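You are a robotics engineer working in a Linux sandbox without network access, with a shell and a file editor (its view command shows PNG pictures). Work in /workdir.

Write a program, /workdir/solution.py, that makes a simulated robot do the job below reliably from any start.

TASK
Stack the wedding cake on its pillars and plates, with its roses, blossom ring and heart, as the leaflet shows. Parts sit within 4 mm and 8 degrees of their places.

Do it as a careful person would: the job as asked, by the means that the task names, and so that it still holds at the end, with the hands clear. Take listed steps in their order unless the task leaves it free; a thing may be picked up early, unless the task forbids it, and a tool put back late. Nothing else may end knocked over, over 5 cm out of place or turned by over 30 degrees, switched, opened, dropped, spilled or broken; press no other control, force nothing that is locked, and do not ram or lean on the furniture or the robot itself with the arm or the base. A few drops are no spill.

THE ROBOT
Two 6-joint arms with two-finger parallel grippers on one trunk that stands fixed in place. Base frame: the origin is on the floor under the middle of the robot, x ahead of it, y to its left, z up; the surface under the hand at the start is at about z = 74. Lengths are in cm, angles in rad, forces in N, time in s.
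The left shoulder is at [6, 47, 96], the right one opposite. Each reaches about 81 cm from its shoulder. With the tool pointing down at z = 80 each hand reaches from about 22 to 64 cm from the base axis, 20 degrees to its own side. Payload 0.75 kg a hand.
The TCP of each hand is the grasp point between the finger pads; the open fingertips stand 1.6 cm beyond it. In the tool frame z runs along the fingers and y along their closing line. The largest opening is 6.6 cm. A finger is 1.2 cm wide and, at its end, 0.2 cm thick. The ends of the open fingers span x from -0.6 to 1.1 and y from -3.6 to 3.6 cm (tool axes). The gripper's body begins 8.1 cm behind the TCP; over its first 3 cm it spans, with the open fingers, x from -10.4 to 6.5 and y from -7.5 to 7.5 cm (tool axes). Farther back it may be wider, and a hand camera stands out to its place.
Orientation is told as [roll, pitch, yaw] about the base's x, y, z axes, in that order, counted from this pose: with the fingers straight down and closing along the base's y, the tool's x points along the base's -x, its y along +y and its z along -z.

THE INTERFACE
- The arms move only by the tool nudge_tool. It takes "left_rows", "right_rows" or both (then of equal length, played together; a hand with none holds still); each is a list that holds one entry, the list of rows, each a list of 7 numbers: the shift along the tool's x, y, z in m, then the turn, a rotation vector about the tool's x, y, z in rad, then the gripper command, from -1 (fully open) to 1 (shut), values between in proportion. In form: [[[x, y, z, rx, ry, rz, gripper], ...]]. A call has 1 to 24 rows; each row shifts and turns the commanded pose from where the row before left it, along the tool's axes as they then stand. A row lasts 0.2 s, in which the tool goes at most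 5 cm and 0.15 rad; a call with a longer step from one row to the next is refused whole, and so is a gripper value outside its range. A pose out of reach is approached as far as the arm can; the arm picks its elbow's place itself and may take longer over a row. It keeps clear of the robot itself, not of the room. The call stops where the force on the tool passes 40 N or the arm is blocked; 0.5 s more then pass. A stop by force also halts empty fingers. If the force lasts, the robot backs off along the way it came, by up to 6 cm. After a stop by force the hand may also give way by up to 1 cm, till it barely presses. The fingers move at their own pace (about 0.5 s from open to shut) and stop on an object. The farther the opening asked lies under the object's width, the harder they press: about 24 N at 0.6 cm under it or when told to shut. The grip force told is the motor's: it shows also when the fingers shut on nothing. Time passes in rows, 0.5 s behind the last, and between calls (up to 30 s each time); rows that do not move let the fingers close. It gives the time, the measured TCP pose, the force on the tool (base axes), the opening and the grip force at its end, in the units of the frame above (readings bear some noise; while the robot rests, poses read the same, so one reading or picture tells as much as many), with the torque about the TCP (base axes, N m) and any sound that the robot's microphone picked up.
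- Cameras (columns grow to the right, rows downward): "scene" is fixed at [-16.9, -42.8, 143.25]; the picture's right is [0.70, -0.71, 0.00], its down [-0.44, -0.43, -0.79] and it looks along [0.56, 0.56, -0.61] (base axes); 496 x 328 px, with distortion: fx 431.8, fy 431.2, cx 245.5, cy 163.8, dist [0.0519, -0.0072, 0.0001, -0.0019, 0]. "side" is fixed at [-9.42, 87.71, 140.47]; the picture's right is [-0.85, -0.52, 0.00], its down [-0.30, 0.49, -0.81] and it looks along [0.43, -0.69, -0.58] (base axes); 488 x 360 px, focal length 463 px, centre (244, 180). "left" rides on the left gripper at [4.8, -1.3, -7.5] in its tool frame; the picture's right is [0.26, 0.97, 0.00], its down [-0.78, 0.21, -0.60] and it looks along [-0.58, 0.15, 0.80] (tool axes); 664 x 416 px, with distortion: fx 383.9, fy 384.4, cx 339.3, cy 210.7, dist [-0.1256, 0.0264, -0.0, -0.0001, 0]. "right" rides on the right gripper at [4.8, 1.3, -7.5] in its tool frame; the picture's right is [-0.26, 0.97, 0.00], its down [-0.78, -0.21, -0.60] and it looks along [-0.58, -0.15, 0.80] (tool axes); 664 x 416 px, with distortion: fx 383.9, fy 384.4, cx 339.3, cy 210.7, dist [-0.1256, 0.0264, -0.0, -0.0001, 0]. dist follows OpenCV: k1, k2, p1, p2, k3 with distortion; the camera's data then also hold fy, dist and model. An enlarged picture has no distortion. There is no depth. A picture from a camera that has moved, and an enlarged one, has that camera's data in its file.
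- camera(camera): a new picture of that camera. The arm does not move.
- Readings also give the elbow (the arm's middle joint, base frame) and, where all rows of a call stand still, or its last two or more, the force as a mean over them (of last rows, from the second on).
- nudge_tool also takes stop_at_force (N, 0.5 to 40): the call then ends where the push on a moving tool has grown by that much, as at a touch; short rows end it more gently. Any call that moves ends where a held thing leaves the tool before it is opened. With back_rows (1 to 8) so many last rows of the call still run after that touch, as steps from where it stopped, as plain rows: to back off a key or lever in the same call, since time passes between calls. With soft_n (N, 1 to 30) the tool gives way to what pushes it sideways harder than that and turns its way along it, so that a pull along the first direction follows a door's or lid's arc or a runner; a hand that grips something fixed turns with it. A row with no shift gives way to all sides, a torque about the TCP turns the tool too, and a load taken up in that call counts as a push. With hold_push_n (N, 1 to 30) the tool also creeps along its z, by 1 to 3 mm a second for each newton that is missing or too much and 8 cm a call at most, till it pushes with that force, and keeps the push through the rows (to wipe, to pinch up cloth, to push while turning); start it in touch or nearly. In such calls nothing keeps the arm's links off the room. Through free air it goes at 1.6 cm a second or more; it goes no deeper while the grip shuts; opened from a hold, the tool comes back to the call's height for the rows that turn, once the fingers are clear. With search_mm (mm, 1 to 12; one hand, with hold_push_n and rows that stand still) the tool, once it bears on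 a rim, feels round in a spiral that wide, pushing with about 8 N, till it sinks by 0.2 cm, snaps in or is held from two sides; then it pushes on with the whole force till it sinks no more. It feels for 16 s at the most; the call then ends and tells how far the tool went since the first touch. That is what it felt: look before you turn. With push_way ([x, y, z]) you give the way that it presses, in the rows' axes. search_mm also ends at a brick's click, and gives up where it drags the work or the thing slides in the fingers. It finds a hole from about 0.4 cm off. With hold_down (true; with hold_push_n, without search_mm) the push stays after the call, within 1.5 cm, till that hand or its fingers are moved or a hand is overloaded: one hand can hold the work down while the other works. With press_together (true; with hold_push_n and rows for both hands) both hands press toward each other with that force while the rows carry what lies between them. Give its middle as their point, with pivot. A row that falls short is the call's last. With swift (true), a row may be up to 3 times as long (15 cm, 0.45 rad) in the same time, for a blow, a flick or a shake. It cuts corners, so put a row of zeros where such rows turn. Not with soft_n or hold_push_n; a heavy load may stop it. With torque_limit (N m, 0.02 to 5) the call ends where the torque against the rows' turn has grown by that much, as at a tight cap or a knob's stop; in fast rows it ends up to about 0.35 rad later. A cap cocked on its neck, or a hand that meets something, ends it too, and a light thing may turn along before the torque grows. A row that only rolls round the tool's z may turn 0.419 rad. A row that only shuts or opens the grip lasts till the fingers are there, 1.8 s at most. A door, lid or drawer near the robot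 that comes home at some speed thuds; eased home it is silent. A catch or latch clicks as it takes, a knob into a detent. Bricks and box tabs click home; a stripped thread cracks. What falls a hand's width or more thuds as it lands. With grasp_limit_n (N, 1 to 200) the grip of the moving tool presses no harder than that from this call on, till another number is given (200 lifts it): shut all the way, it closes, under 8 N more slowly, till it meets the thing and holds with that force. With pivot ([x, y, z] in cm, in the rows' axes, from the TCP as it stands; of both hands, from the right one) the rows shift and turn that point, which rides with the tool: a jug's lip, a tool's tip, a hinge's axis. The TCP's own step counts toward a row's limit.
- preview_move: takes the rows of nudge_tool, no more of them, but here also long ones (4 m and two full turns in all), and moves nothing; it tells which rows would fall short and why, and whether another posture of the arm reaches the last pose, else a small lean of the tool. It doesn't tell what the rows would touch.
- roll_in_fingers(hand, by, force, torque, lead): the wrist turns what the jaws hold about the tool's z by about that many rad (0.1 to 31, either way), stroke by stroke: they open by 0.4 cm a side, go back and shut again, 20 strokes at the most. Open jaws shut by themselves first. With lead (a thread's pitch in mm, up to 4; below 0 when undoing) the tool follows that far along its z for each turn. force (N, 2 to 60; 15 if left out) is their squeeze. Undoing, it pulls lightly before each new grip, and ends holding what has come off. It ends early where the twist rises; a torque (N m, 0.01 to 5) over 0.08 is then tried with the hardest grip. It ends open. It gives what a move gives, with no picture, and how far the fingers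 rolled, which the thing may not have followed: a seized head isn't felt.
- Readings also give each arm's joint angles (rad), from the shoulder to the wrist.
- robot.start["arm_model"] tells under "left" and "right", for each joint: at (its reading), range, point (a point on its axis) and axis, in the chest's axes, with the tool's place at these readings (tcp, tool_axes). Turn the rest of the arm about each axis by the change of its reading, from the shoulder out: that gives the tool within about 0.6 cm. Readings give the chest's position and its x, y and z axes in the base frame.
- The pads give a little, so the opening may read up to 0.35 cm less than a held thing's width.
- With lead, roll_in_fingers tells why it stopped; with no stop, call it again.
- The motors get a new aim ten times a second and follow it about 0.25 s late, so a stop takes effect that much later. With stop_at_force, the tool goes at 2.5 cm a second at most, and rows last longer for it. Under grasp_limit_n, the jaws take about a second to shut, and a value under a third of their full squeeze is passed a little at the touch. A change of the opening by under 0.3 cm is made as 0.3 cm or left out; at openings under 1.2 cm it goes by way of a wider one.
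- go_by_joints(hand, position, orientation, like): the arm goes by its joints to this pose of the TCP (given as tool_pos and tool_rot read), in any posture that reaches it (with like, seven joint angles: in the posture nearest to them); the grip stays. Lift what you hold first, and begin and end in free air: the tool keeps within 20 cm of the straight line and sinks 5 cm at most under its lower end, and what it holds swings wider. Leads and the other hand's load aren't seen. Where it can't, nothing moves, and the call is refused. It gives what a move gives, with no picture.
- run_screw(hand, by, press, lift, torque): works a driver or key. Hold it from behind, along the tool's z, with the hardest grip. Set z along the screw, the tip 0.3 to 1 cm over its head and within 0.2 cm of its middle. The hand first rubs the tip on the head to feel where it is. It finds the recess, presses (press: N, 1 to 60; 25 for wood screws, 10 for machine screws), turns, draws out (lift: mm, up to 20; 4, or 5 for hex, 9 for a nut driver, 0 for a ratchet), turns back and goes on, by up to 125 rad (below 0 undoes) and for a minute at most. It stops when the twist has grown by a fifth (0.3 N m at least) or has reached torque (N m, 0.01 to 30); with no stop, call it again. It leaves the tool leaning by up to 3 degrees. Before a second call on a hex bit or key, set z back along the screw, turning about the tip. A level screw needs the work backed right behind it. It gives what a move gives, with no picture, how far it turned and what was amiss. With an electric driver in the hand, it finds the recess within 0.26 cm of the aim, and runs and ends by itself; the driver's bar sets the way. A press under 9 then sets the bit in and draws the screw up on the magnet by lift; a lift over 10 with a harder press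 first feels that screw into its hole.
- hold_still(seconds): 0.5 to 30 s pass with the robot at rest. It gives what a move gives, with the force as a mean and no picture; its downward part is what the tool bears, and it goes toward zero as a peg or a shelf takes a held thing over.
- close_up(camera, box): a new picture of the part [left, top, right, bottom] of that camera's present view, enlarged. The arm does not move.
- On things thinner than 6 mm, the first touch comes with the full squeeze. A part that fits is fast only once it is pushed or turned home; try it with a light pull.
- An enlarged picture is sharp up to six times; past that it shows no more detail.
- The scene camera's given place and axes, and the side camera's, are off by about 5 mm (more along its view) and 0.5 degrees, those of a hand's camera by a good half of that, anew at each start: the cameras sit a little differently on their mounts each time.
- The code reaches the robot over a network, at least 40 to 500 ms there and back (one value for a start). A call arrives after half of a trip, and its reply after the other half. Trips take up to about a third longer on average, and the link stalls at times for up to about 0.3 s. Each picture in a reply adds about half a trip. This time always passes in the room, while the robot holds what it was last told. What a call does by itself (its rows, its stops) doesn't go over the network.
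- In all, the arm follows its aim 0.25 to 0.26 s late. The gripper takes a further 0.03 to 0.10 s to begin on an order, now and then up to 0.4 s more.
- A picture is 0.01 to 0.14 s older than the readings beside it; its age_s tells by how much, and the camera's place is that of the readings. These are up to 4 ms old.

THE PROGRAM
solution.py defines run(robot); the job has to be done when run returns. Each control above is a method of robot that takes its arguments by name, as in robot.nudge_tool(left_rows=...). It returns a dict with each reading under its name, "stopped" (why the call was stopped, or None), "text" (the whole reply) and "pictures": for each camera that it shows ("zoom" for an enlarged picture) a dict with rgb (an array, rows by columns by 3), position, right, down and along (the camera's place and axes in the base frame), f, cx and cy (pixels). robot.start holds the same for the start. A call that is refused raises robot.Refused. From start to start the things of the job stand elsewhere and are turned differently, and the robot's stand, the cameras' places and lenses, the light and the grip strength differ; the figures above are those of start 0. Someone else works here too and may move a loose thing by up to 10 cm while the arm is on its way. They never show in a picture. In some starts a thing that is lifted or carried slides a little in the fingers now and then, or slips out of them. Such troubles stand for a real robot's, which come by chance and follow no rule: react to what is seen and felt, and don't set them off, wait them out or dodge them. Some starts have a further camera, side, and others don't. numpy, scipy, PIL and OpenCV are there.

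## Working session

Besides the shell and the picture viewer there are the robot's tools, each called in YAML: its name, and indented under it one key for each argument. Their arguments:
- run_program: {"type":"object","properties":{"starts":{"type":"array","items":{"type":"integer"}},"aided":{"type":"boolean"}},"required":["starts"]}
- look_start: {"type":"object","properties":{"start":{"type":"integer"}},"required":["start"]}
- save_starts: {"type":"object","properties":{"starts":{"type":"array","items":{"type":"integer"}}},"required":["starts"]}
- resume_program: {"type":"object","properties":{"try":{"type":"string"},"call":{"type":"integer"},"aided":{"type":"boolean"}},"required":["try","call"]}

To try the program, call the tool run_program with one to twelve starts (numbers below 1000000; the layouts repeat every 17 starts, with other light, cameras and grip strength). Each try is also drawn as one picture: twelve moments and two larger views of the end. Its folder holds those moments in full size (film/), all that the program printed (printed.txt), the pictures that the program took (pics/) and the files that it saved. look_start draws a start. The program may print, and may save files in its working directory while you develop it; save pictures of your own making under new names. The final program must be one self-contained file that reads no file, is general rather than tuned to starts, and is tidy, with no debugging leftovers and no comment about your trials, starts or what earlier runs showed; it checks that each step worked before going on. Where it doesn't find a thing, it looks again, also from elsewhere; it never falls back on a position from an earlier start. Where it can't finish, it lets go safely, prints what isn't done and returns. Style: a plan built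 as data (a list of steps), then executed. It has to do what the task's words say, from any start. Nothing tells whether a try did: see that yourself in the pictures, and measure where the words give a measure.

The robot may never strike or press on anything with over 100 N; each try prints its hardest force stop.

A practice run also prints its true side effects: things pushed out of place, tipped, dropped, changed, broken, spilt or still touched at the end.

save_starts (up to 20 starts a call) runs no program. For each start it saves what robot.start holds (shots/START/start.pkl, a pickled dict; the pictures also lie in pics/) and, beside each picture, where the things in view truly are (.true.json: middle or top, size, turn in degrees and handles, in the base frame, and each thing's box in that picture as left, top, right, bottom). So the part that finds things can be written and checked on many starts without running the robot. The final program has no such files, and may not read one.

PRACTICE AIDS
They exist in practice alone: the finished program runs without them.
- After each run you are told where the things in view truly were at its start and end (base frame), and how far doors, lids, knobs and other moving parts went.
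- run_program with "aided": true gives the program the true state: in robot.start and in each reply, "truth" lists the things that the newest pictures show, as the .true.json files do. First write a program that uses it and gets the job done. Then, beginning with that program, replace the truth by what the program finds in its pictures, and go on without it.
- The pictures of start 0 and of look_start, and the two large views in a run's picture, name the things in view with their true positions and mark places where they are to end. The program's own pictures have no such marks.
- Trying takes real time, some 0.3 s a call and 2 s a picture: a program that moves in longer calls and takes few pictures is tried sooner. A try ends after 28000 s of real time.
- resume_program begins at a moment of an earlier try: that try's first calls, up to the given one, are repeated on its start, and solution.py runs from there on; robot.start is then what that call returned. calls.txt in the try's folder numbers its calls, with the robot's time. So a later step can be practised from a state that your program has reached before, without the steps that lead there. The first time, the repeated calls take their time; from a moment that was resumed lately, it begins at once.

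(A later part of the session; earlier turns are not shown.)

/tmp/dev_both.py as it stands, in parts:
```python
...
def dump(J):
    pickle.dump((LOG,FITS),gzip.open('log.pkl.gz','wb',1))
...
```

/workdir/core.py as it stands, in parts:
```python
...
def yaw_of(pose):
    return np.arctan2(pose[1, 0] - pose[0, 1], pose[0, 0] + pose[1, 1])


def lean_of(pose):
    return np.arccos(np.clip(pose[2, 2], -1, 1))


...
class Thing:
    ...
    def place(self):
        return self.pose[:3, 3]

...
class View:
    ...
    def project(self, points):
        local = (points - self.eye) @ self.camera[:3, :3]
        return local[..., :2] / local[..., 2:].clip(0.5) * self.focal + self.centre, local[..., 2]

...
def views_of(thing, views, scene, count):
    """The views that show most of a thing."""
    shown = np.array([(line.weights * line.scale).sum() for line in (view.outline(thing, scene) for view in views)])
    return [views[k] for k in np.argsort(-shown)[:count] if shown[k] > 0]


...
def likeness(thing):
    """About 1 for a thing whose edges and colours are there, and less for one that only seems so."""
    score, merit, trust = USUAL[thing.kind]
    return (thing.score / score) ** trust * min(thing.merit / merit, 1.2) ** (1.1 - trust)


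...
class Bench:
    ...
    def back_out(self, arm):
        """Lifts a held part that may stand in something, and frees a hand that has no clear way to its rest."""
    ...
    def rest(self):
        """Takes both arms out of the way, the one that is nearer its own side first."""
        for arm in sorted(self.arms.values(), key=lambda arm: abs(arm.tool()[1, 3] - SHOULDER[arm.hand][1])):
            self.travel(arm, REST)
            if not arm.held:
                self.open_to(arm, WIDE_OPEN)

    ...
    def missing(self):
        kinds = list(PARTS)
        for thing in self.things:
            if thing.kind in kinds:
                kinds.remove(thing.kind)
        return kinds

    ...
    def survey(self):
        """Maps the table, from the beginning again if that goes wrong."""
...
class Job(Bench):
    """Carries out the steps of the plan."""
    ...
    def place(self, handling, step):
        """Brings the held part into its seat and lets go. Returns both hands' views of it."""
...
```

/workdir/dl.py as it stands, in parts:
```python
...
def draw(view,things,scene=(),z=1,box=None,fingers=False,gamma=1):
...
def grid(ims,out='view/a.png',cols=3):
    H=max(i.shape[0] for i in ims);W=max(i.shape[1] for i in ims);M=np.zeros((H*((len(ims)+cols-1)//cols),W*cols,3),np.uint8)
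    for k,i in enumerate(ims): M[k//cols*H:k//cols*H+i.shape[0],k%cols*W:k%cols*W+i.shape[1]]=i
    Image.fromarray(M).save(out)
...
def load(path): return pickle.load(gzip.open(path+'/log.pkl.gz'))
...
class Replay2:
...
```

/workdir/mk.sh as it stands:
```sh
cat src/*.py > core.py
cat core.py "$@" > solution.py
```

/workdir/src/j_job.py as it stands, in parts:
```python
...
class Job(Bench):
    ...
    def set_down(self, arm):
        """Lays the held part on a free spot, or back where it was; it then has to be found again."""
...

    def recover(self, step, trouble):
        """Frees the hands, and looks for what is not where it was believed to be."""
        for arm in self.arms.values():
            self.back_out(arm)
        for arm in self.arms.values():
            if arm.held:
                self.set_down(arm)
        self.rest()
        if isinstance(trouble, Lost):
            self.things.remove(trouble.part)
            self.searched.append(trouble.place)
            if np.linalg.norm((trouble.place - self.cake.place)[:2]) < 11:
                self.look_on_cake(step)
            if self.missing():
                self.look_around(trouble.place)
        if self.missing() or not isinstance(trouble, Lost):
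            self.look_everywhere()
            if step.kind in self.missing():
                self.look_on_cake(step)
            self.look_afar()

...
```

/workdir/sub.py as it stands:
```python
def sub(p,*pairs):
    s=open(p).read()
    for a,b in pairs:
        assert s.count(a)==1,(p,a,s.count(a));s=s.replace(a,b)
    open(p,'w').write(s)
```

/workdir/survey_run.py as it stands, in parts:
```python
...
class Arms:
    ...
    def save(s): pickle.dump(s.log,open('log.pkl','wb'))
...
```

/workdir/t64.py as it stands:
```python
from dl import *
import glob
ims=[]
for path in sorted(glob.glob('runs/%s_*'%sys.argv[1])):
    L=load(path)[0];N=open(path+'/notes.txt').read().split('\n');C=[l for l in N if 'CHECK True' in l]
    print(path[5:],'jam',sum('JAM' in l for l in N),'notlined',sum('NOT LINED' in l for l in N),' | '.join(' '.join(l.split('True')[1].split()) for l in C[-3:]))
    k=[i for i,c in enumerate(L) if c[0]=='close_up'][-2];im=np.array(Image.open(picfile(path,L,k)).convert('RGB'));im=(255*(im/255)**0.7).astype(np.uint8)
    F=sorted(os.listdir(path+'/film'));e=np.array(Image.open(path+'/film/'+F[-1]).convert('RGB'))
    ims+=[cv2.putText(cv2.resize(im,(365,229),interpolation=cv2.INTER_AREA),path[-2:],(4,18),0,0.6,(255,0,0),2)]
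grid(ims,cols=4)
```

```bash
cd /workdir && cat > /tmp/e.py <<'E'
from sub import sub
sub('src/j_job.py',
('''    def recover(self, step, trouble):
        """Frees the hands, and looks for what is not where it was believed to be."""
        for arm in self.arms.values():
            self.back_out(arm)
        for arm in self.arms.values():
            if arm.held:
                self.set_down(arm)
        self.rest()
''','''    def free_hands(self):
        for arm in self.arms.values():
            self.back_out(arm)
        for arm in self.arms.values():
            if arm.held:
                self.set_down(arm)
        self.rest()

    def recover(self, step, trouble):
        """Frees the hands, and looks for what is not where it was believed to be."""
        self.free_hands()
'''),
('''        for arm in self.arms.values():
            with suppress(Trouble):
                self.back_out(arm)
                if arm.held:
                    self.set_down(arm)
        with suppress(Trouble):
            self.rest()
''','''        for _ in range(3):
            with suppress(Trouble):
                return self.free_hands()
        with suppress(Trouble):
            self.rest()
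'''))
E
PYTHONPATH=$PYTHONPATH:. python /tmp/e.py && sh mk.sh dev_job.py; for s in 61 62 64 65 66 67 68 69 70 71 76; do echo == $s; grep -v "^[0-9]*  \+\(fit\|glide\|settle\|observe\|shut\|regain\|CHECK True\)\|PICK" runs/026_start$s/notes.txt | cut -c1-220; done; python t64.py 026
```

```text
== 61
74 SURVEY missing [] [41.    5.38 74.02] 4.1023087456422624 edge 19.31835113710939
== 62
78 SURVEY missing [] [45.66  5.72 74.01] -1.9445755088184504 edge 28.249712039623965
269   JAM
== 64
70 SURVEY missing [] [38.    5.35 74.01] 0.38376689214172005 edge 18.38377870780657
388   JAM
== 65
71 SURVEY missing [] [44.57  9.57 74.  ] 0.6775355767039477 edge 24.15293443547032
256 STACK MOVED? [44.57  9.57 74.  ]
272 STACK AT [44.6   9.62 74.  ] 0.6709835072951685
575 TROUBLE a part (short) is not where it should be [54.14 24.01 74.81]  ['execute', 'advance', 'pick']
595 FOUND [('short', array([47.44,  6.94, 91.6 ]), 0), ('short', array([57.42, 19.7 , 74.96]), 91)] missing []
621   JAM
721 SET DOWN
729 TROUBLE a part (top) is not where it should be [29.05  2.19 74.37]  ['execute', 'advance', 'set_down']
752 FOUND [('short', array([41.83, 12.36, 91.53]), 0), ('top', array([29.06,  2.17, 73.87]), 1)] missing []
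== 66
76 SURVEY missing [] [35.18  5.05 74.02] 0.23867362678643414 edge 18.808184592509235
== 67
79 SURVEY missing [] [38.86  9.41 74.  ] 0.16805672573355923 edge 18.653521224262803
== 68
72 SURVEY missing [] [36.98 14.79 74.  ] 3.4376035134992113 edge 18.876435116544684
== 69
78 SURVEY missing [] [37.85 15.   74.01] 0.1673287617061321 edge 18.86529127920278
721   CHECK False 0.71 [-0.09 -0.53  0.36  0.16 -0.24 54.73]
721 TROUBLE a part (heart) is not where it should be [ 37.83  14.98 101.17]  ['execute', 'advance', 'check']
724 ON CAKE
743   CHECK False 0.52 [-0.22 -0.55  0.21  0.09  0.09 55.35]
743 FOUND [('pink', array([30.59, 14.93, 80.57]), 1), ('heart', array([ 37.74,  15.04, 101.14]), 0)] missing []
== 70
71 SURVEY missing [] [36.62  5.19 74.01] -1.2495475002578342 edge 18.42851232539487
== 71
114 SURVEY missing [] [34.78 10.55 74.02] 0.34768702783941585 edge 18.461840943790293
738 TROUBLE a part (heart) is not where it should be [45.06 50.12 75.33]  ['execute', 'advance', 'pick']
772 EVERYWHERE
827 FOUND [('right tray', array([ 32.83, -17.12,  73.97]), 0), ('heart', array([ 24.86, -11.61,  75.05]), 1)] missing []
== 76
74 SURVEY missing [] [43.12 -0.22 73.99] -0.5270046407565941 edge 23.727684415390357
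415   JAM
646 TROUBLE a part (top) is not where it should be [ 51.24 -30.55  74.66]  ['execute', 'advance', 'pick']
666 FOUND [('short', array([45.74, -3.02, 91.46]), 0), ('top', array([ 50.67, -27.54,  74.64]), 1)] missing []
026_start61 jam 0 notlined 0 0.67 [ 0.44 0.69 -0.38 1.32 -1.29 0.94] | 0.45 [-0.74 -2.64 1.13 -0.2 0.05 0. ] | 0.66 [ 0.46 0.57 0.39 0.14 -0.1 0.27]
026_start62 jam 1 notlined 0 0.73 [ 0.47 -0.59 -0.35 1.37 -0.5 -1.56] | 0.61 [ 0.02 0.13 1.19 -0.35 0.04 -0. ] | 0.77 [ 0.89 -0.47 -0.07 0.05 -0.04 -0.86]
026_start63 jam 0 notlined 0 0.73 [ 1.01 -2.02 1.2 -0.34 -0.11 -0.02] | 0.40 [ 0.6 -0.49 -0.24 -0.45 0.58 0. ] | 0.76 [-0.69 -0.08 0.23 -0.1 0.08 -0. ]
026_start64 jam 1 notlined 0 0.70 [ 0.67 1.42 -0.08 1.15 -0.8 -0.63] | 0.37 [ 0.61 -0.09 0.74 -0.69 -0.26 -0. ] | 0.68 [-0.57 -0.21 0.32 0.2 -0.12 -0.08]
026_start65 jam 1 notlined 0 0.69 [-0.26 0.92 -1.39 -2.04 0.28 -0.5 ] | 0.44 [-0.56 0.07 -1.1 0.77 0.31 0. ] | 0.66 [-0.59 -0.44 -0.18 -0.07 -0.12 0.33]
026_start66 jam 0 notlined 0 0.69 [-0.77 -0.6 -0.64 1.96 -0.5 0.51] | 0.47 [-0.12 -0.32 0.9 -0.93 0.54 -0. ] | 0.68 [ 0.28 -0.53 0.07 0.01 -0.16 -0.1 ]
026_start67 jam 0 notlined 0 0.73 [-0.09 -1.42 -0.93 0.62 -0.37 -0.96] | 0.37 [-0.71 0.41 1.12 0.13 -0.17 0. ] | 0.66 [-0.5 -0.42 -0.04 0.16 -0.02 -0.33]
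026_start68 jam 0 notlined 0 0.69 [-0.19 2. -0.82 -0.43 -0.27 1.22] | 0.39 [-0.25 0.65 0.61 -1.16 -0.03 0. ] | 0.67 [-0.44 -0.26 -0.27 -0.51 -0.16 -0.26]
026_start69 jam 0 notlined 0 0.68 [-0.25 -0.77 -1.17 -3.35 0.13 0.87] | 0.45 [-0.28 -0.17 0.76 -1.1 0.04 -0. ] | 0.62 [-0. 0.28 0.28 0.06 0.03 0.01]
026_start70 jam 0 notlined 0 0.74 [ 0.95 -1.97 -0.79 1.01 -0.72 -0.37] | 0.51 [ 0.45 -0.15 0.6 0.09 -0.16 0. ] | 0.70 [ 0.07 -0.77 -0.21 -0.35 0.19 -0.43]
026_start71 jam 0 notlined 0 0.71 [ 0.52 1.18 0.5 0.9 -0.76 0.4 ] | 0.52 [ 0.43 0.23 0.48 -0.76 0.27 0. ] | 0.63 [-0.07 0.04 -0.57 -0.14 -0.05 0.03]
026_start76 jam 1 notlined 0 0.68 [-0.15 -0.72 -0.37 1.39 -0.6 -0.26] | 0.56 [ 0.52 -0.55 0.54 0.32 -0.26 -0. ] | 0.70 [ 0.53 0.14 -0.61 -0.24 -0.06 -0.85]
```

View /workdir/view/a.png

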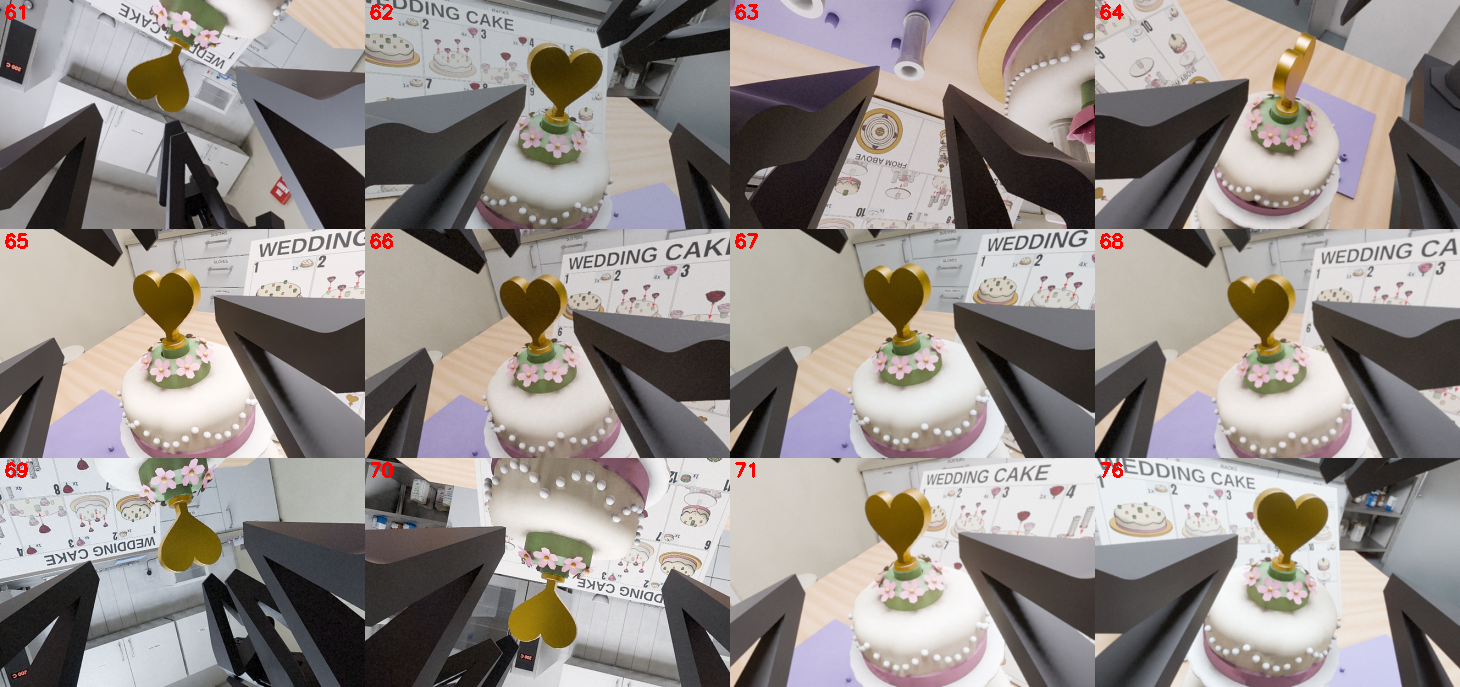

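```bash
cd /workdir && ls runs/026_start71/film; grep -n "CHECK\|PICK" runs/026_start71/notes.txt | sed -n 20,44p | cut -c1-150; python - <<'E'
from PIL import Image
import glob
f=sorted(glob.glob('runs/026_start71/film/*'))
im=Image.open(f[-1]);print(im.size);im.crop((180,40,420,330)).resize((720,870),Image.LANCZOS).save('view/b.png')
E
```

```text
00_0s.png
01_69s.png
02_114s.png
03_215s.png
04_346s.png
05_482s.png
06_749s.png
07_977s.png
08_1209s.png
09_1487s.png
10_1737s.png
11_2036s.png
212:434   CHECK True 0.78 [ 0.06  0.96  0.97 -0.48 -0.43  0.01]
213:435 PICK middle left [45.71 47.91 74.86] lean 0 tilt 15  spot 0 gap 1.6
234:470   CHECK True 0.71 [-0.07  0.95  1.34 -0.05  0.33 -0.63]
235:470 PICK red left [25.17 26.51 74.83] lean 0 tilt 30  spot 0 gap 1.6
256:504   CHECK True 0.39 [ 0.46  0.69 -0.45 -1.36 -2.52 -0.  ]
257:505 PICK short right [ 35.78 -11.59  74.86] lean 1 tilt 30  spot 0 gap 1.6
275:537   CHECK True 0.74 [ 0.03  0.13  0.5  -0.13 -0.18  0.  ]
276:538 PICK short left [35.99 26.3  74.85] lean 0 tilt 30  spot 1 gap 1.6
294:567   CHECK True 0.77 [-0.54  0.41  0.3   0.24 -0.05  0.  ]
295:567 PICK short left [34.14 35.63 74.84] lean 0 tilt 30  spot 2 gap 1.6
313:599   CHECK True 0.67 [-0.21 -0.14  0.31 -0.08  0.3  -0.  ]
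314:600 PICK short right [37.72 -6.29 74.85] lean 1 tilt 30  spot 3 gap 1.6
332:628   CHECK True 0.72 [ 0.63  1.    0.33 -0.34 -0.19 -0.  ]
333:629 PICK small left [26.41 42.88 74.83] lean 0 tilt 15  spot 0 gap 1.6
351:662   CHECK True 0.77 [-0.02 -0.4   1.03  0.54  0.37 -0.43]
352:663 PICK top right [ 40.78 -20.96  74.74] lean 1 tilt 54  spot 0 gap 1.6
379:702   CHECK True 0.71 [ 0.52  1.18  0.5   0.9  -0.76  0.4 ]
380:703 PICK ring left [24.17 32.36 74.81] lean 1 tilt 0  spot 0 gap 1.6
404:736   CHECK True 0.52 [ 0.43  0.23  0.48 -0.76  0.27  0.  ]
405:736 PICK heart left [45.06 50.12 75.33] lean 102 tilt 66  spot 0 gap 1.6
413:827 PICK heart left [ 24.86 -11.61  75.05] lean 1 tilt 30  spot 0 gap 1.6
431:860   CHECK True 0.63 [-0.07  0.04 -0.57 -0.14 -0.05  0.03]
(640, 400)
```

View /workdir/runs/026_start71/film.png

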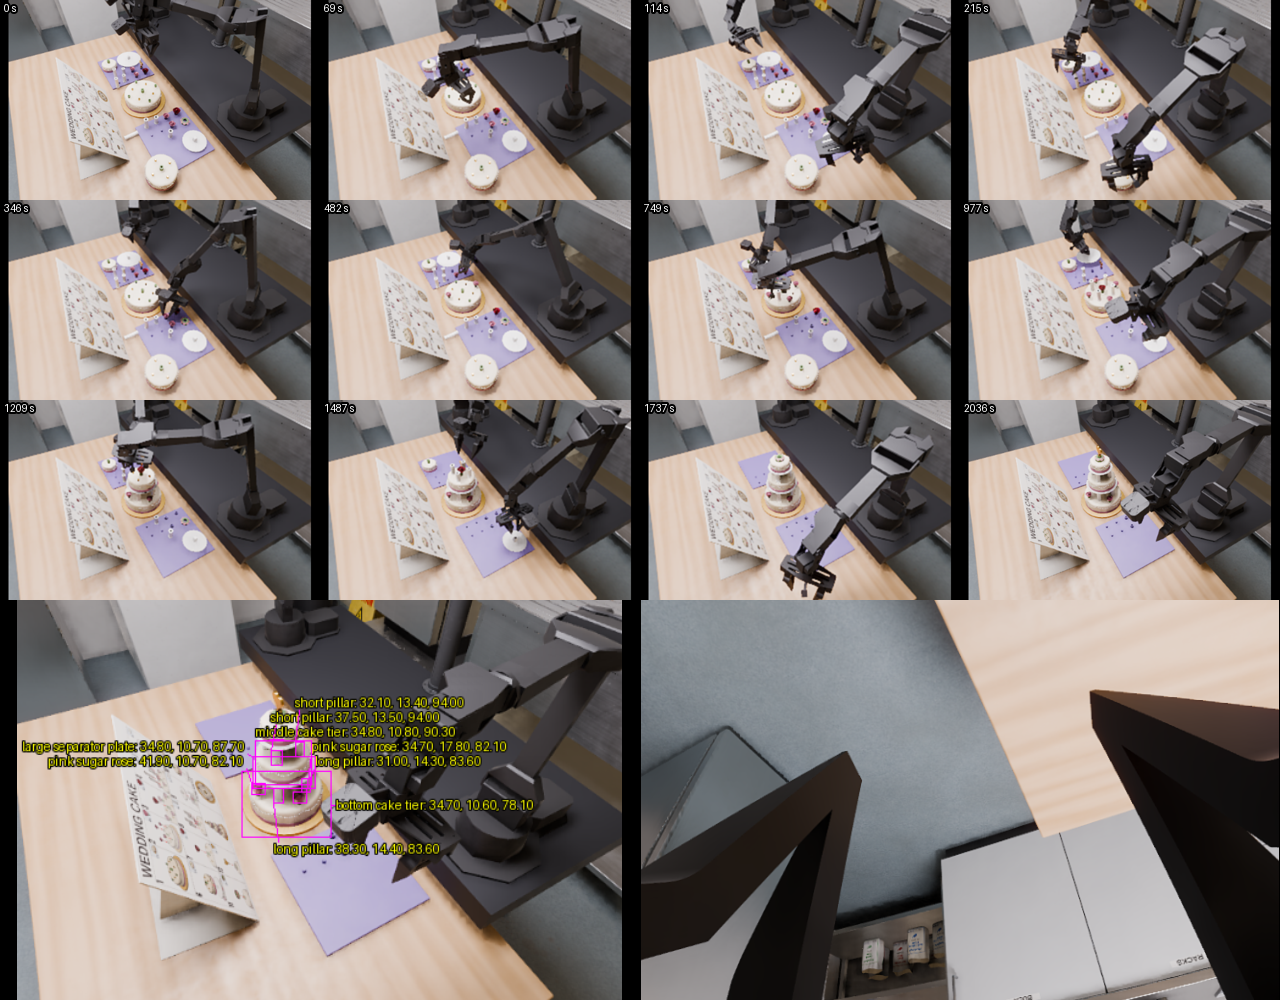

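```bash
cd /workdir && cat src/g_find.py; cat t58.py | head -30
```

```text
# ---------------------------------------------------------------- finding things

CAKE_MARKS = np.vstack([[0, 0, 7.5], ring_at(CUPS, 7.1), ring_at(PEGS["bottom"], 7.0)])


def thinned(items, count):
    """At most so many of the items, picked evenly but in no regular pattern."""
    return items[np.argsort(np.arange(len(items)) * 0.618034 % 1)[:count]]


def blobs(mask):
    _, _, stats, centres = cv2.connectedComponentsWithStats(
        cv2.morphologyEx(np.uint8(mask), cv2.MORPH_CLOSE, np.ones((3, 3))))
    return centres[(stats[:, 4] > 20) & (stats[:, 4] < 1500) & (stats[:, 2:4].max(1) < 60)]


def spot_cake(view):
    """Finds the bottom tier by its green sockets and gold pegs: its pose, the marks seen and their pixels."""
    hue, tint = hue_and_tint(view.image)
    lit = view.image[..., 1] > 45
    sockets = blobs(lit & (abs(hue + 125) < 27) & (tint > 0.22))
    pixels = np.vstack([sockets, blobs(lit & (abs(hue + 62) < 25) & (tint > 0.4))])
    rays = view.rays(pixels)
    spots = (view.eye + rays * (TABLE + 7.2 - view.eye[2]) / rays[:, 2:].clip(None, -0.1))[:, :2]
    unlike = (np.arange(9)[:, None] < 5) != (np.arange(len(spots)) < len(sockets))
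    best, most = None, 4.6
    for centre in spots[:len(sockets)]:
        for arm in spots[:len(sockets)] - centre:
            size, angle = np.linalg.norm(arm) / CUPS[0, 0], np.arctan2(arm[1], arm[0])
            if 0.75 < size < 1.3:
                pose = standing([*centre, TABLE], wrapped(angle, np.pi / 2))
                misses = np.linalg.norm(carry(pose, size * CAKE_MARKS)[:, None, :2] - spots, axis=-1) + 9 * unlike
                merit, seen = np.exp(-(misses.min(1) / 1.2) ** 2).sum(), misses.min(1) < 1.5
                if merit > most:
                    best, most = (pose, CAKE_MARKS[seen], pixels[misses.argmin(1)[seen]]), merit
    return best


def calibrate_on_marks(sightings, cake):
    """Roughly fits an arm's calibration and the cake's place to the marks seen in some views."""
    first = sightings[0][0]
    calibration, start = first.postures[first.hand].calibration, cake.pose
    scale = np.r_[Calibration.SPREAD, (0.1, 0.1, 0.01) if cake.seen else (2, 2, 0.1)]

    def misses(x):
        calibration.values = x[:16] * scale[:16]
        cake.pose = standing(start[:3, 3] + [*(x * scale)[16:18], 0], yaw_of(start) + x[18] * scale[18])
        rows = [x]
        for view, points, pixels in sightings:
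            view.refresh()
            miss = (view.project(carry(cake.pose, points))[0] - pixels).ravel() / 2.5
            rows.append(miss / (1 + miss ** 2 / 9) ** 0.25)
        return np.concatenate(rows)

    misses(least_squares(misses, np.r_[calibration.values / scale[:16], 0, 0, 0], ftol=1e-3).x)


def paint_layers(view, shrink):
    """For each paint but the dark one, how well each pixel of the shrunk picture suits it."""
    image = np.float32(cv2.resize(view.image, tuple(view.size // shrink), interpolation=cv2.INTER_AREA))
    (hue, tint), brightness = hue_and_tint(image), image.mean(-1)
    light = brightness / np.percentile(brightness, 90)

    def near(middle, width):
        return ramp(abs(hue - middle), width + 8, width)

    rosy = near(18, 17) * ramp(tint, 0.35, 0.55) * ramp(image[..., 0], 15, 25)
    return np.array([ramp(tint, 0.5 - 0.13 * near(-40, 20), 0.22) * ramp(light, 0.3, 0.45),
                     near(-116, 24) * ramp(tint, 0.15, 0.3) * ramp(light, 0.1, 0.2),
                     near(-62, 11) * ramp(tint, 0.45, 0.7) * ramp(light, 0.13, 0.22),
                     rosy * ramp(image[..., 1], 12, 26), rosy * ramp(image[..., 1], 38, 22),
                     near(83, 9) * ramp(tint, 0.35, 0.55)])


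class Volume:
    """How well each cell of a box suits each paint in all the views that show it."""

    def __init__(self, views, low, high, cell, known):
        self.low, self.cell = np.array(low, float), cell
        nx, ny, nz = self.size = np.ceil((np.array(high) - low) / cell).astype(int) + 1
        sources = []
        for view in views:
            mask, paints = view.open_pixels(3), paint_layers(view, 3)
            for thing in known:
                for solid in thing.shape.solids:
                    view.blot(paints[PAINTS.index("gold")] if solid.paint == "gold" else mask, thing.pose, solid, 3)
            lens = np.diag([*(view.size // 3 / view.size), 1]) @ np.array(
                [[view.focal, 0, view.centre[0] - 1], [0, view.focal, view.centre[1] - 1], [0, 0, 1]])
            layers = np.float32(np.dstack([*(np.log(0.12 + 0.88 * paints) * mask), mask]))
            sources.append((layers, lens @ view.camera[:3, :3].T, self.low - view.eye))
        self.cells = np.zeros((nz, nx, ny, 6), np.uint8)
        for level in range(nz):
            total = np.tile(np.float32([-1.0] * 6 + [0.5]), (nx, ny, 1))
            for layers, lens, corner in sources:
                mapping = lens @ np.c_[[0, cell, 0], [cell, 0, 0], corner + level * cell * UP]
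                total += cv2.warpPerspective(layers, mapping, (ny, nx), flags=cv2.INTER_LINEAR | cv2.WARP_INVERSE_MAP)
            self.cells[level] = 255 * np.exp(total[..., :6] / total[..., 6:])

    def at(self, points, paints):
        x, y, z = (((points[..., k] - self.low[k]) / self.cell + 0.5).astype(int).clip(0, self.size[k] - 1)
                   for k in range(3))
        return self.cells[z, x, y, paints] / np.float32(255)


def turns(tilts, count, span=2 * np.pi, first=0.0, spin=0.0):
    return [about(2, first + span * k / count) @ about(1, np.radians(tilt)) @ about(2, spin)
            for tilt in tilts for k in range(count)]


UPRIGHT, ASKEW = [np.eye(3)], turns([0], 13, 0.65, -0.3)
PILLAR_RESTS = [UPRIGHT, turns([90], 18, np.pi), turns([78, 66], 24), turns([52, 35], 16)]
ROSE_RESTS = [UPRIGHT, turns([56], 16), turns([110], 12), turns([180], 1)]
RESTS = {"long": PILLAR_RESTS, "short": PILLAR_RESTS, "pink": ROSE_RESTS, "red": ROSE_RESTS,
         "ring": [UPRIGHT, turns([25, 45], 10)], "heart": [turns([0], 16, np.pi), turns([95], 24, spin=np.pi / 2)],
         "middle": [UPRIGHT], "top": [UPRIGHT], "large": [UPRIGHT], "small": [UPRIGHT],
         "bottom": [UPRIGHT],
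         "left tray": [ASKEW], "right tray": [ASKEW], "leaflet": [ASKEW]}
LARGE, SMALL = ("middle", "top", "large", "small"), ("ring", "red", "pink", "heart", "long", "short")
TRAYS, PLAIN_EDGES = ("left tray", "right tray"), ("bottom", *LARGE, "long", "short")
PARTS = (*LARGE, "ring", "heart", *["red"] * 2, *["pink", "long", "short"] * 4)
USUAL = {  # the edge score and the colour merit of a true find, and how far the edges are trusted
    "middle": (0.68, 0.45, 0.8), "top": (0.58, 0.5, 0.8), "large": (0.58, 0.4, 0.8), "small": (0.6, 0.4, 0.8),
    "ring": (0.6, 0.4, 0.7), "red": (0.25, 0.36, 0.4), "pink": (0.22, 0.38, 0.4), "heart": (0.34, 0.18, 0.85),
    "long": (0.6, 0.4, 0.85), "short": (0.62, 0.4, 0.85)}
PLAIN_COLOUR = {"ring": lathe([(1.45, 1.25), (1.45, 1.45)], "green"),
                **{kind: Shape([SHAPES[kind].solids[0],
                                lathe([(radius, ICING[kind] - 0.3), (radius, ICING[kind] - 0.1)], "white", step=0.6)])
                   for kind, radius in (("middle", 5.7), ("top", 3.7))}}


def template(kind, turn, top):
    """Points just inside and just outside the sides of a shape that is turned so, their paints and weights.

    They are counted from the shape's lowest point, which is given too.
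    """
    shape = SHAPES[kind]
    edges, corners = PLAIN_COLOUR.get(kind, shape).edges, shape.corners @ turn.T
    foot = corners[corners[:, 2] < corners[:, 2].min() + 0.05].mean(0)
    points, outward = edges[:, :3] @ turn.T - foot, unit(edges[:, 6:9] + edges[:, 9:12]) @ turn.T * [1, 1, 0]
    keep = np.flatnonzero((np.linalg.norm(outward, axis=1) > 0.6) & (points[:, 2] < top))
    keep = keep[np.unique(np.c_[np.round(points[keep] / (0.3 + 0.1 * shape.radius)), edges[keep, 13]],
                          axis=0, return_index=True)[1]]
    points, outward, paints = points[keep], unit(outward[keep]), edges[keep, 13].astype(int)
    weights = np.bincount(paints)[paints] ** -0.4
    depth = np.where(np.bincount(paints)[paints] > len(paints) / 3, 0.45, 0.25)[:, None]
    return points - depth * outward, points + 0.6 * outward, paints, weights / weights.sum(), foot


def proposals(volume, kind, floor, count):
    """The likeliest resting poses of this kind of thing, each with its merit."""
    shape, found = SHAPES[kind], []
    stride = 1 if shape.radius < 9 else 2
    x, y = np.meshgrid(*(volume.low[k] + volume.cell * np.arange(0, volume.size[k], stride) for k in (0, 1)))
    ground = np.c_[x.ravel(), y.ravel(), floor(np.c_[x.ravel(), y.ravel()])]
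    ground = ground[ground[:, 2] < TABLE + ICING["bottom"]]
    for family in RESTS[kind]:
        merits, poses = [], []
        for turn in family:
            inner, outer, paints, weights, foot = template(kind, turn, volume.size[2] * volume.cell)
            main = np.flatnonzero(paints == np.bincount(paints).argmax())
            feet = ground
            for probe in np.array_split(main[np.linspace(0, len(main) - 1, 7).astype(int)], [2]) if stride == 1 else ():
                feet = feet[volume.at(feet[:, None] + inner[probe], paints[probe]).mean(1) > 0.22]
            merits.append((volume.at(feet[:, None] + inner, paints) - 0.8 * volume.at(feet[:, None] + outer, paints))
                          @ weights)
            best = np.argsort(-merits[-1])[:60 * count]
            merits[-1] = merits[-1][best]
            poses.append(frame(feet[best] - foot, turn))
        merits, poses = np.concatenate(merits), np.concatenate(poses)
        middles = carry(poses, shape.centre)
        for _ in range(count):
            if len(merits) and merits.max() > 0.08:
                best = merits.argmax()
                found.append((merits[best], poses[best]))
                merits[np.linalg.norm(middles - middles[best], axis=1) < 0.5 * shape.radius] = 0
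    return found


def floor_under(things):
    """A function that gives the height of the table, or of the tray or cake on it, at level places."""
    def floor(places):
        heights = np.full(len(places), TABLE)
        for thing in things:
            local = carry(inverse(thing.pose), np.c_[places, np.zeros(len(places))])[:, :2]
            if "tray" in thing.kind:
                heights[(abs(local) < TRAY_HALF).all(1)] = TRAY_TOP
            elif thing.kind == "bottom":
                for radius, top in ((11.2, 1.0), (8.8, ICING["bottom"])):
                    heights[np.linalg.norm(local, axis=1) < radius] = TABLE + top
        return heights

    return floor


def table_edge(views, things):
    """How near to the robot the views show the table's wood to reach, in front of the trays."""
    start = min(thing.place[0] for thing in things if thing.kind in TRAYS) - TRAY_HALF[0]
    x, y = np.meshgrid(start - np.arange(1, 11), things[0].place[1] + np.arange(-30, 31, 2))
    points, wood, seen = ring_at(np.c_[x.ravel(), y.ravel()], TABLE), 0, 0
    for view in views:
        pixels, depth = view.project(points)
        shown = view.inside(pixels, depth) & ~view.hidden(points, [*things, Thing("stand", frame())])
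        hue, tint = hue_and_tint(sample(view.image, pixels))
        wood += (shown & (abs(hue + 40) < 22) & (tint > 0.2)).reshape(x.shape).sum(0)
        seen += shown.reshape(x.shape).sum(0)
    return start - np.r_[wood > 0.85 * seen + 3, False].argmin()


def views_of(thing, views, scene, count):
    """The views that show most of a thing."""
    shown = np.array([(line.weights * line.scale).sum() for line in (view.outline(thing, scene) for view in views)])
    return [views[k] for k in np.argsort(-shown)[:count] if shown[k] > 0]


def resting(thing, floor):
    """Sets what is expected of a thing that rests about where it was seen: level on the floor, if it nearly is."""
    x, y, z = thing.place
    height = floor(thing.place[None, :2])[0]
    if lean_of(thing.pose) < 0.06 and abs(z - height) < 0.35:
        return thing.expect(spread([0.6, 0.6, 0.04], [0.01, 0.01, 0.3]), standing([x, y, height], yaw_of(thing.pose)))
    return thing.expect(spread([0.6, 0.6, 0.4], 0.2))


def overlap(one, two):
    """How deep two things reach into each other."""
    between = np.linalg.norm(one.middle - two.middle)
    if between > one.shape.radius + two.shape.radius:
        return 0.0
    depths = [-a.shape.distance(carry(inverse(a.pose) @ b.pose, np.vstack([b.shape.skin, b.shape.centres])), 0.1).min()
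              for a, b in ((one, two), (two, one))]
    return max(2.2 - between, *depths)


def turn_to_fit(views, thing, scene, count):
    """Tries a thing with a square pattern at so many turns about its axis, and keeps the one that fits best."""
    guesses = thing.pose @ standing((0, 0, 0), wrapped(np.arange(count) * np.pi / 2 / count, np.pi / 2))
    fit_from(guesses, views, thing, scene, spread(0.3, 0.1), reach=(0.4, 0.2, 0.12))


def candidates(volume, views, known, kind, count):
    """Things of this kind where the colours suggest them, fitted to the pictures' edges."""
    found = []
    for merit, pose in proposals(volume, kind, floor_under(known), count):
        level = lean_of(pose) < 0.01 and kind not in LARGE
        thing = Thing(kind, pose).expect(spread([0.6, 0.6, 0.15], [0.02, 0.02, 0.3]) if level else spread(0.5, 0.15))
        if any(overlap(thing, other) > 0.9 for other in known):
            continue
        some = views_of(thing, views, known, 8)
        if len(some) > 1:
            fit(some, [thing], known, [thing], reach=(0.5, 0.3, 0.2, 0.12) if kind in SMALL else (0.9, 0.5, 0.3), steady=True)
            if kind not in SMALL and thing.score > 0.15:
                turn_to_fit(some, thing, known, 1 if kind == "top" else 7)
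            thing.merit = merit * min(len(some) / 5, 1)
            found.append(thing)
    return found


def edge_proposals(views, scene, kind, spots, count):
    """The resting poses around these spots in which a part's outline best meets the edges in one of the views."""
    shape, found = SHAPES[kind], []
    for view, spot, turn in itertools.product(views, spots, thinned(np.vstack(RESTS[kind][:3]), 44)):
        thing = Thing(kind, frame(spot - [*turn[:2] @ shape.centre, (shape.corners @ turn[2]).min()], turn))
        line = view.outline(thing, scene)
        if len(line.weights) > 8:
            ray, middle = view.rays(view.project(thing.middle)[0] + view.slide(line, 3.0)), thing.middle - view.eye
            thing.pose = shifted(thing.pose, ray * middle[2] / ray[2] - middle)
            fit([view], [thing], scene, [thing.expect(spread([0.3, 0.3, 0.05], 0.1))], reach=(0.25, 0.12), steady=True)
            found.append(thing)
    found.sort(key=lambda thing: -thing.score * np.sqrt(thing.seen))
    free = (thing.pose for thing in found if all(overlap(thing, other) < 0.9 for other in scene))
    return list(itertools.islice(free, count))


def likeness(thing):
    """About 1 for a thing whose edges and colours are there, and less for one that only seems so."""
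    score, merit, trust = USUAL[thing.kind]
    return (thing.score / score) ** trust * min(thing.merit / merit, 1.2) ** (1.1 - trust)


def shows(views, part, scene):
    """Whether a part that has just been fitted to these views is really there."""
    score, merit, trust = USUAL[part.kind]
    return part.score > (0.3 + 0.4 * trust) * score and colour_share(views, part, scene) > min(merit, 0.38)


def find_parts(views, known, wanted, box, least):
    """Finds what it can of the wanted kinds of parts in a box, the large ones first; and the near misses."""
    found, doubtful, wanted = [], [], list(wanted)
    for kinds, extra, needed in ((LARGE, 2, 0.8), (LARGE, 4, least), (SMALL, 2, 0.85), (SMALL, 5, least)):
        kinds, scene = [kind for kind in kinds if kind in wanted], known + found
        if kinds:
            volume = Volume(views, *box, 0.3, [thing for thing in scene if "tray" not in thing.kind])
            pool = [t for kind in kinds for t in candidates(volume, views, scene, kind, wanted.count(kind) + extra)]
            for thing in sorted(pool, key=likeness, reverse=True):
                if thing.kind in wanted and all(overlap(thing, other) < 0.6 for other in found):
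                    if likeness(thing) > needed:
                        found.append(thing)
                        wanted.remove(thing.kind)
                    elif likeness(thing) > 0.35 and all(overlap(thing, other) < 0.3 for other in doubtful):
                        doubtful.append(thing)
    return found, [thing for thing in doubtful if thing.kind in wanted][:len(wanted) + 1]
from dl import *
import re
def oncake(path,k,L):
    R=Replay2(path);J=Job(R);views,things,scene,loose,kw=getfit(path,k,L)
    J.things=scene;J.cake=scene[0]
    for t in scene:
        if t.seat: t.seat=([s for s in PLAN if s.name==t.seat[0]][0],t.seat[1])
    step=next(s for s in PLAN if J.free_spots(s));V=[views[:3],views[3:]];J.scan=lambda *a,**k:V.pop(0);n=len(scene);t=time.time()
    J.look_on_cake(step)
    p=J.things[-1]
    print(path[-2:],k,step.kind,*((p.seat and p.seat[1],'%.2f'%p.score,p.place-J.cake.place,round(lean_of(p.pose)*57)) if len(J.things)>n else ('NONE',)),'%.0fs'%(time.time()-t),flush=True)
    return J,views
if __name__=='__main__':
  for path in sys.argv[1:]:
    L=load(path);N=open(path+'/notes.txt').read().split('\n');seen=0
    for i,l in enumerate(N):
        if 'ON CAKE' in l:
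            m=re.search(r'fit#(\d+)',' '.join(N[i+1:i+4]))
            if m and seen<13: seen+=1;oncake(path,int(m.group(1)),L)
```

```bash
cd /workdir && cat > t71.py <<'E'
# replay a survey, with the heart's candidates
from dl import *
import core
path=sys.argv[1]
R=Replay2(path);R.Refused=KeyError;J=Job(R);C=[]
_c=core.candidates
def cand(volume,views,known,kind,count):
    f=_c(volume,views,known,kind,count)
    if kind=='heart':
        print('call',R.k,len(views),[(t.place.round(1).tolist(),round(lean_of(t.pose)*57),round(t.score,2),round(float(t.merit),2),round(likeness(t),2)) for t in f],flush=True);C.append((list(views),list(known),f))
    return f
core.candidates=cand
J.survey()
print(J.missing(),[(t.kind,t.place) for t in J.things if t.kind=='heart'])
pickle.dump((C,J.things),open('/tmp/C.pkl','wb'))
E
time python t71.py runs/026_start71
```

```text
call 71 26 [([46.4, 54.6, 73.8], 3, np.float64(0.11), 0.18, np.float64(0.38)), ([45.2, 55.1, 74.0], 1, np.float64(0.09), 0.18, np.float64(0.33)), ([47.3, 54.7, 74.8], 98, np.float64(0.1), 0.16, np.float64(0.35)), ([40.9, 53.9, 74.8], 100, np.float64(0.08), 0.14, np.float64(0.27)), ([48.3, 53.9, 74.3], 87, np.float64(0.14), 0.14, np.float64(0.44))]
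call 71 26 [([46.4, 54.6, 73.8], 3, np.float64(0.11), 0.18, np.float64(0.38)), ([45.2, 55.1, 74.0], 1, np.float64(0.09), 0.18, np.float64(0.33)), ([25.0, -11.6, 74.9], 2, np.float64(0.25), 0.12, np.float64(0.7)), ([18.4, 61.6, 74.0], 0, np.float64(0.05), 0.09, np.float64(0.16)), ([18.2, 55.1, 74.0], 0, np.float64(0.07), 0.08, np.float64(0.21)), ([47.3, 54.7, 74.8], 98, np.float64(0.1), 0.16, np.float64(0.35)), ([40.9, 53.9, 74.8], 100, np.float64(0.08), 0.14, np.float64(0.27)), ([48.3, 53.9, 74.3], 87, np.float64(0.14), 0.14, np.float64(0.44)), ([45.0, 50.0, 75.1], 99, np.float64(0.2), 0.14, np.float64(0.6)), ([49.6, 55.1, 74.7], 95, np.float64(0.11), 0.13, np.float64(0.35)), ([44.2, 49.6, 74.8], 96, np.float64(0.14), 0.1, np.float64(0.42))]
call 85 32 [([46.0, 54.7, 73.9], 2, np.float64(0.13), 0.18, np.float64(0.43)), ([47.2, 54.5, 74.0], 3, np.float64(0.09), 0.12, np.float64(0.3)), ([47.1, 54.2, 74.1], 84, np.float64(0.12), 0.19, np.float64(0.43)), ([49.3, 55.2, 74.3], 88, np.float64(0.11), 0.15, np.float64(0.38)), ([44.9, 50.2, 75.5], 101, np.float64(0.23), 0.15, np.float64(0.68))]
call 85 32 [([46.0, 54.7, 73.9], 2, np.float64(0.13), 0.18, np.float64(0.43)), ([47.2, 54.5, 74.0], 3, np.float64(0.09), 0.12, np.float64(0.3)), ([25.0, -11.6, 74.9], 2, np.float64(0.25), 0.12, np.float64(0.7)), ([41.5, 53.1, 74.0], 1, np.float64(0.11), 0.11, np.float64(0.35)), ([42.5, 53.8, 73.8], 2, np.float64(0.12), 0.09, np.float64(0.35)), ([47.1, 54.2, 74.1], 84, np.float64(0.12), 0.19, np.float64(0.43)), ([49.3, 55.2, 74.3], 88, np.float64(0.11), 0.15, np.float64(0.38)), ([44.9, 50.2, 75.5], 101, np.float64(0.23), 0.15, np.float64(0.68)), ([40.9, 54.0, 74.7], 102, np.float64(0.11), 0.15, np.float64(0.36)), ([45.0, 50.0, 75.4], 102, np.float64(0.16), 0.13, np.float64(0.49)), ([44.6, 59.2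, 74.8], 94, np.float64(0.04), 0.11, np.float64(0.14))]
call 113 44 [([46.3, 54.6, 73.8], 2, np.float64(0.14), 0.2, np.float64(0.48)), ([41.2, 52.6, 74.0], 1, np.float64(0.12), 0.12, np.float64(0.37)), ([47.6, 54.2, 74.2], 87, np.float64(0.13), 0.19, np.float64(0.45)), ([49.3, 55.1, 73.8], 81, np.float64(0.12), 0.16, np.float64(0.4)), ([45.1, 50.1, 75.3], 101, np.float64(0.25), 0.16, np.float64(0.75))]
call 113 44 [([46.3, 54.6, 73.8], 2, np.float64(0.14), 0.2, np.float64(0.48)), ([41.2, 52.6, 74.0], 1, np.float64(0.12), 0.12, np.float64(0.37)), ([25.0, -11.6, 74.9], 2, np.float64(0.26), 0.11, np.float64(0.69)), ([18.4, 60.8, 74.0], 1, np.float64(0.08), 0.09, np.float64(0.24)), ([42.2, 53.9, 73.8], 1, np.float64(0.1), 0.09, np.float64(0.3)), ([47.6, 54.2, 74.2], 87, np.float64(0.13), 0.19, np.float64(0.45)), ([49.3, 55.1, 73.8], 81, np.float64(0.12), 0.16, np.float64(0.4)), ([45.1, 50.1, 75.3], 101, np.float64(0.25), 0.16, np.float64(0.75)), ([40.9, 54.0, 74.9], 105, np.float64(0.1), 0.15, np.float64(0.34)), ([45.3, 49.5, 74.7], 103, np.float64(0.19), 0.13, np.float64(0.56)), ([47.8, 59.0, 74.9], 99, np.float64(0.05), 0.11, np.float64(0.18))]
[] [('heart', array([45.06, 50.12, 75.33]))]
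real	0m37.050s
user	0m37.866s
sys	0m0.274s
```

```bash
cd /workdir && cat > t72.py <<'E'
from dl import *
C,T=pickle.load(open('/tmp/C.pkl','rb'))
views,known,f=C[-1]
h=[t for t in f if abs(t.place[1]+11.6)<1][0];print(yaw_of(h.pose)*57)
V=views_of(h,views,known,8);ims=[]
for v in V:
    p,d=v.project(h.middle);b=[p[0]-45,p[1]-45,p[0]+45,p[1]+45]
    ims.append(np.vstack([draw(v,[],known,z=3,box=b),draw(v,[h],known,z=3,box=b)]))
grid(ims,cols=4)
E
python t72.py
```

```text
89.55232133792124
```

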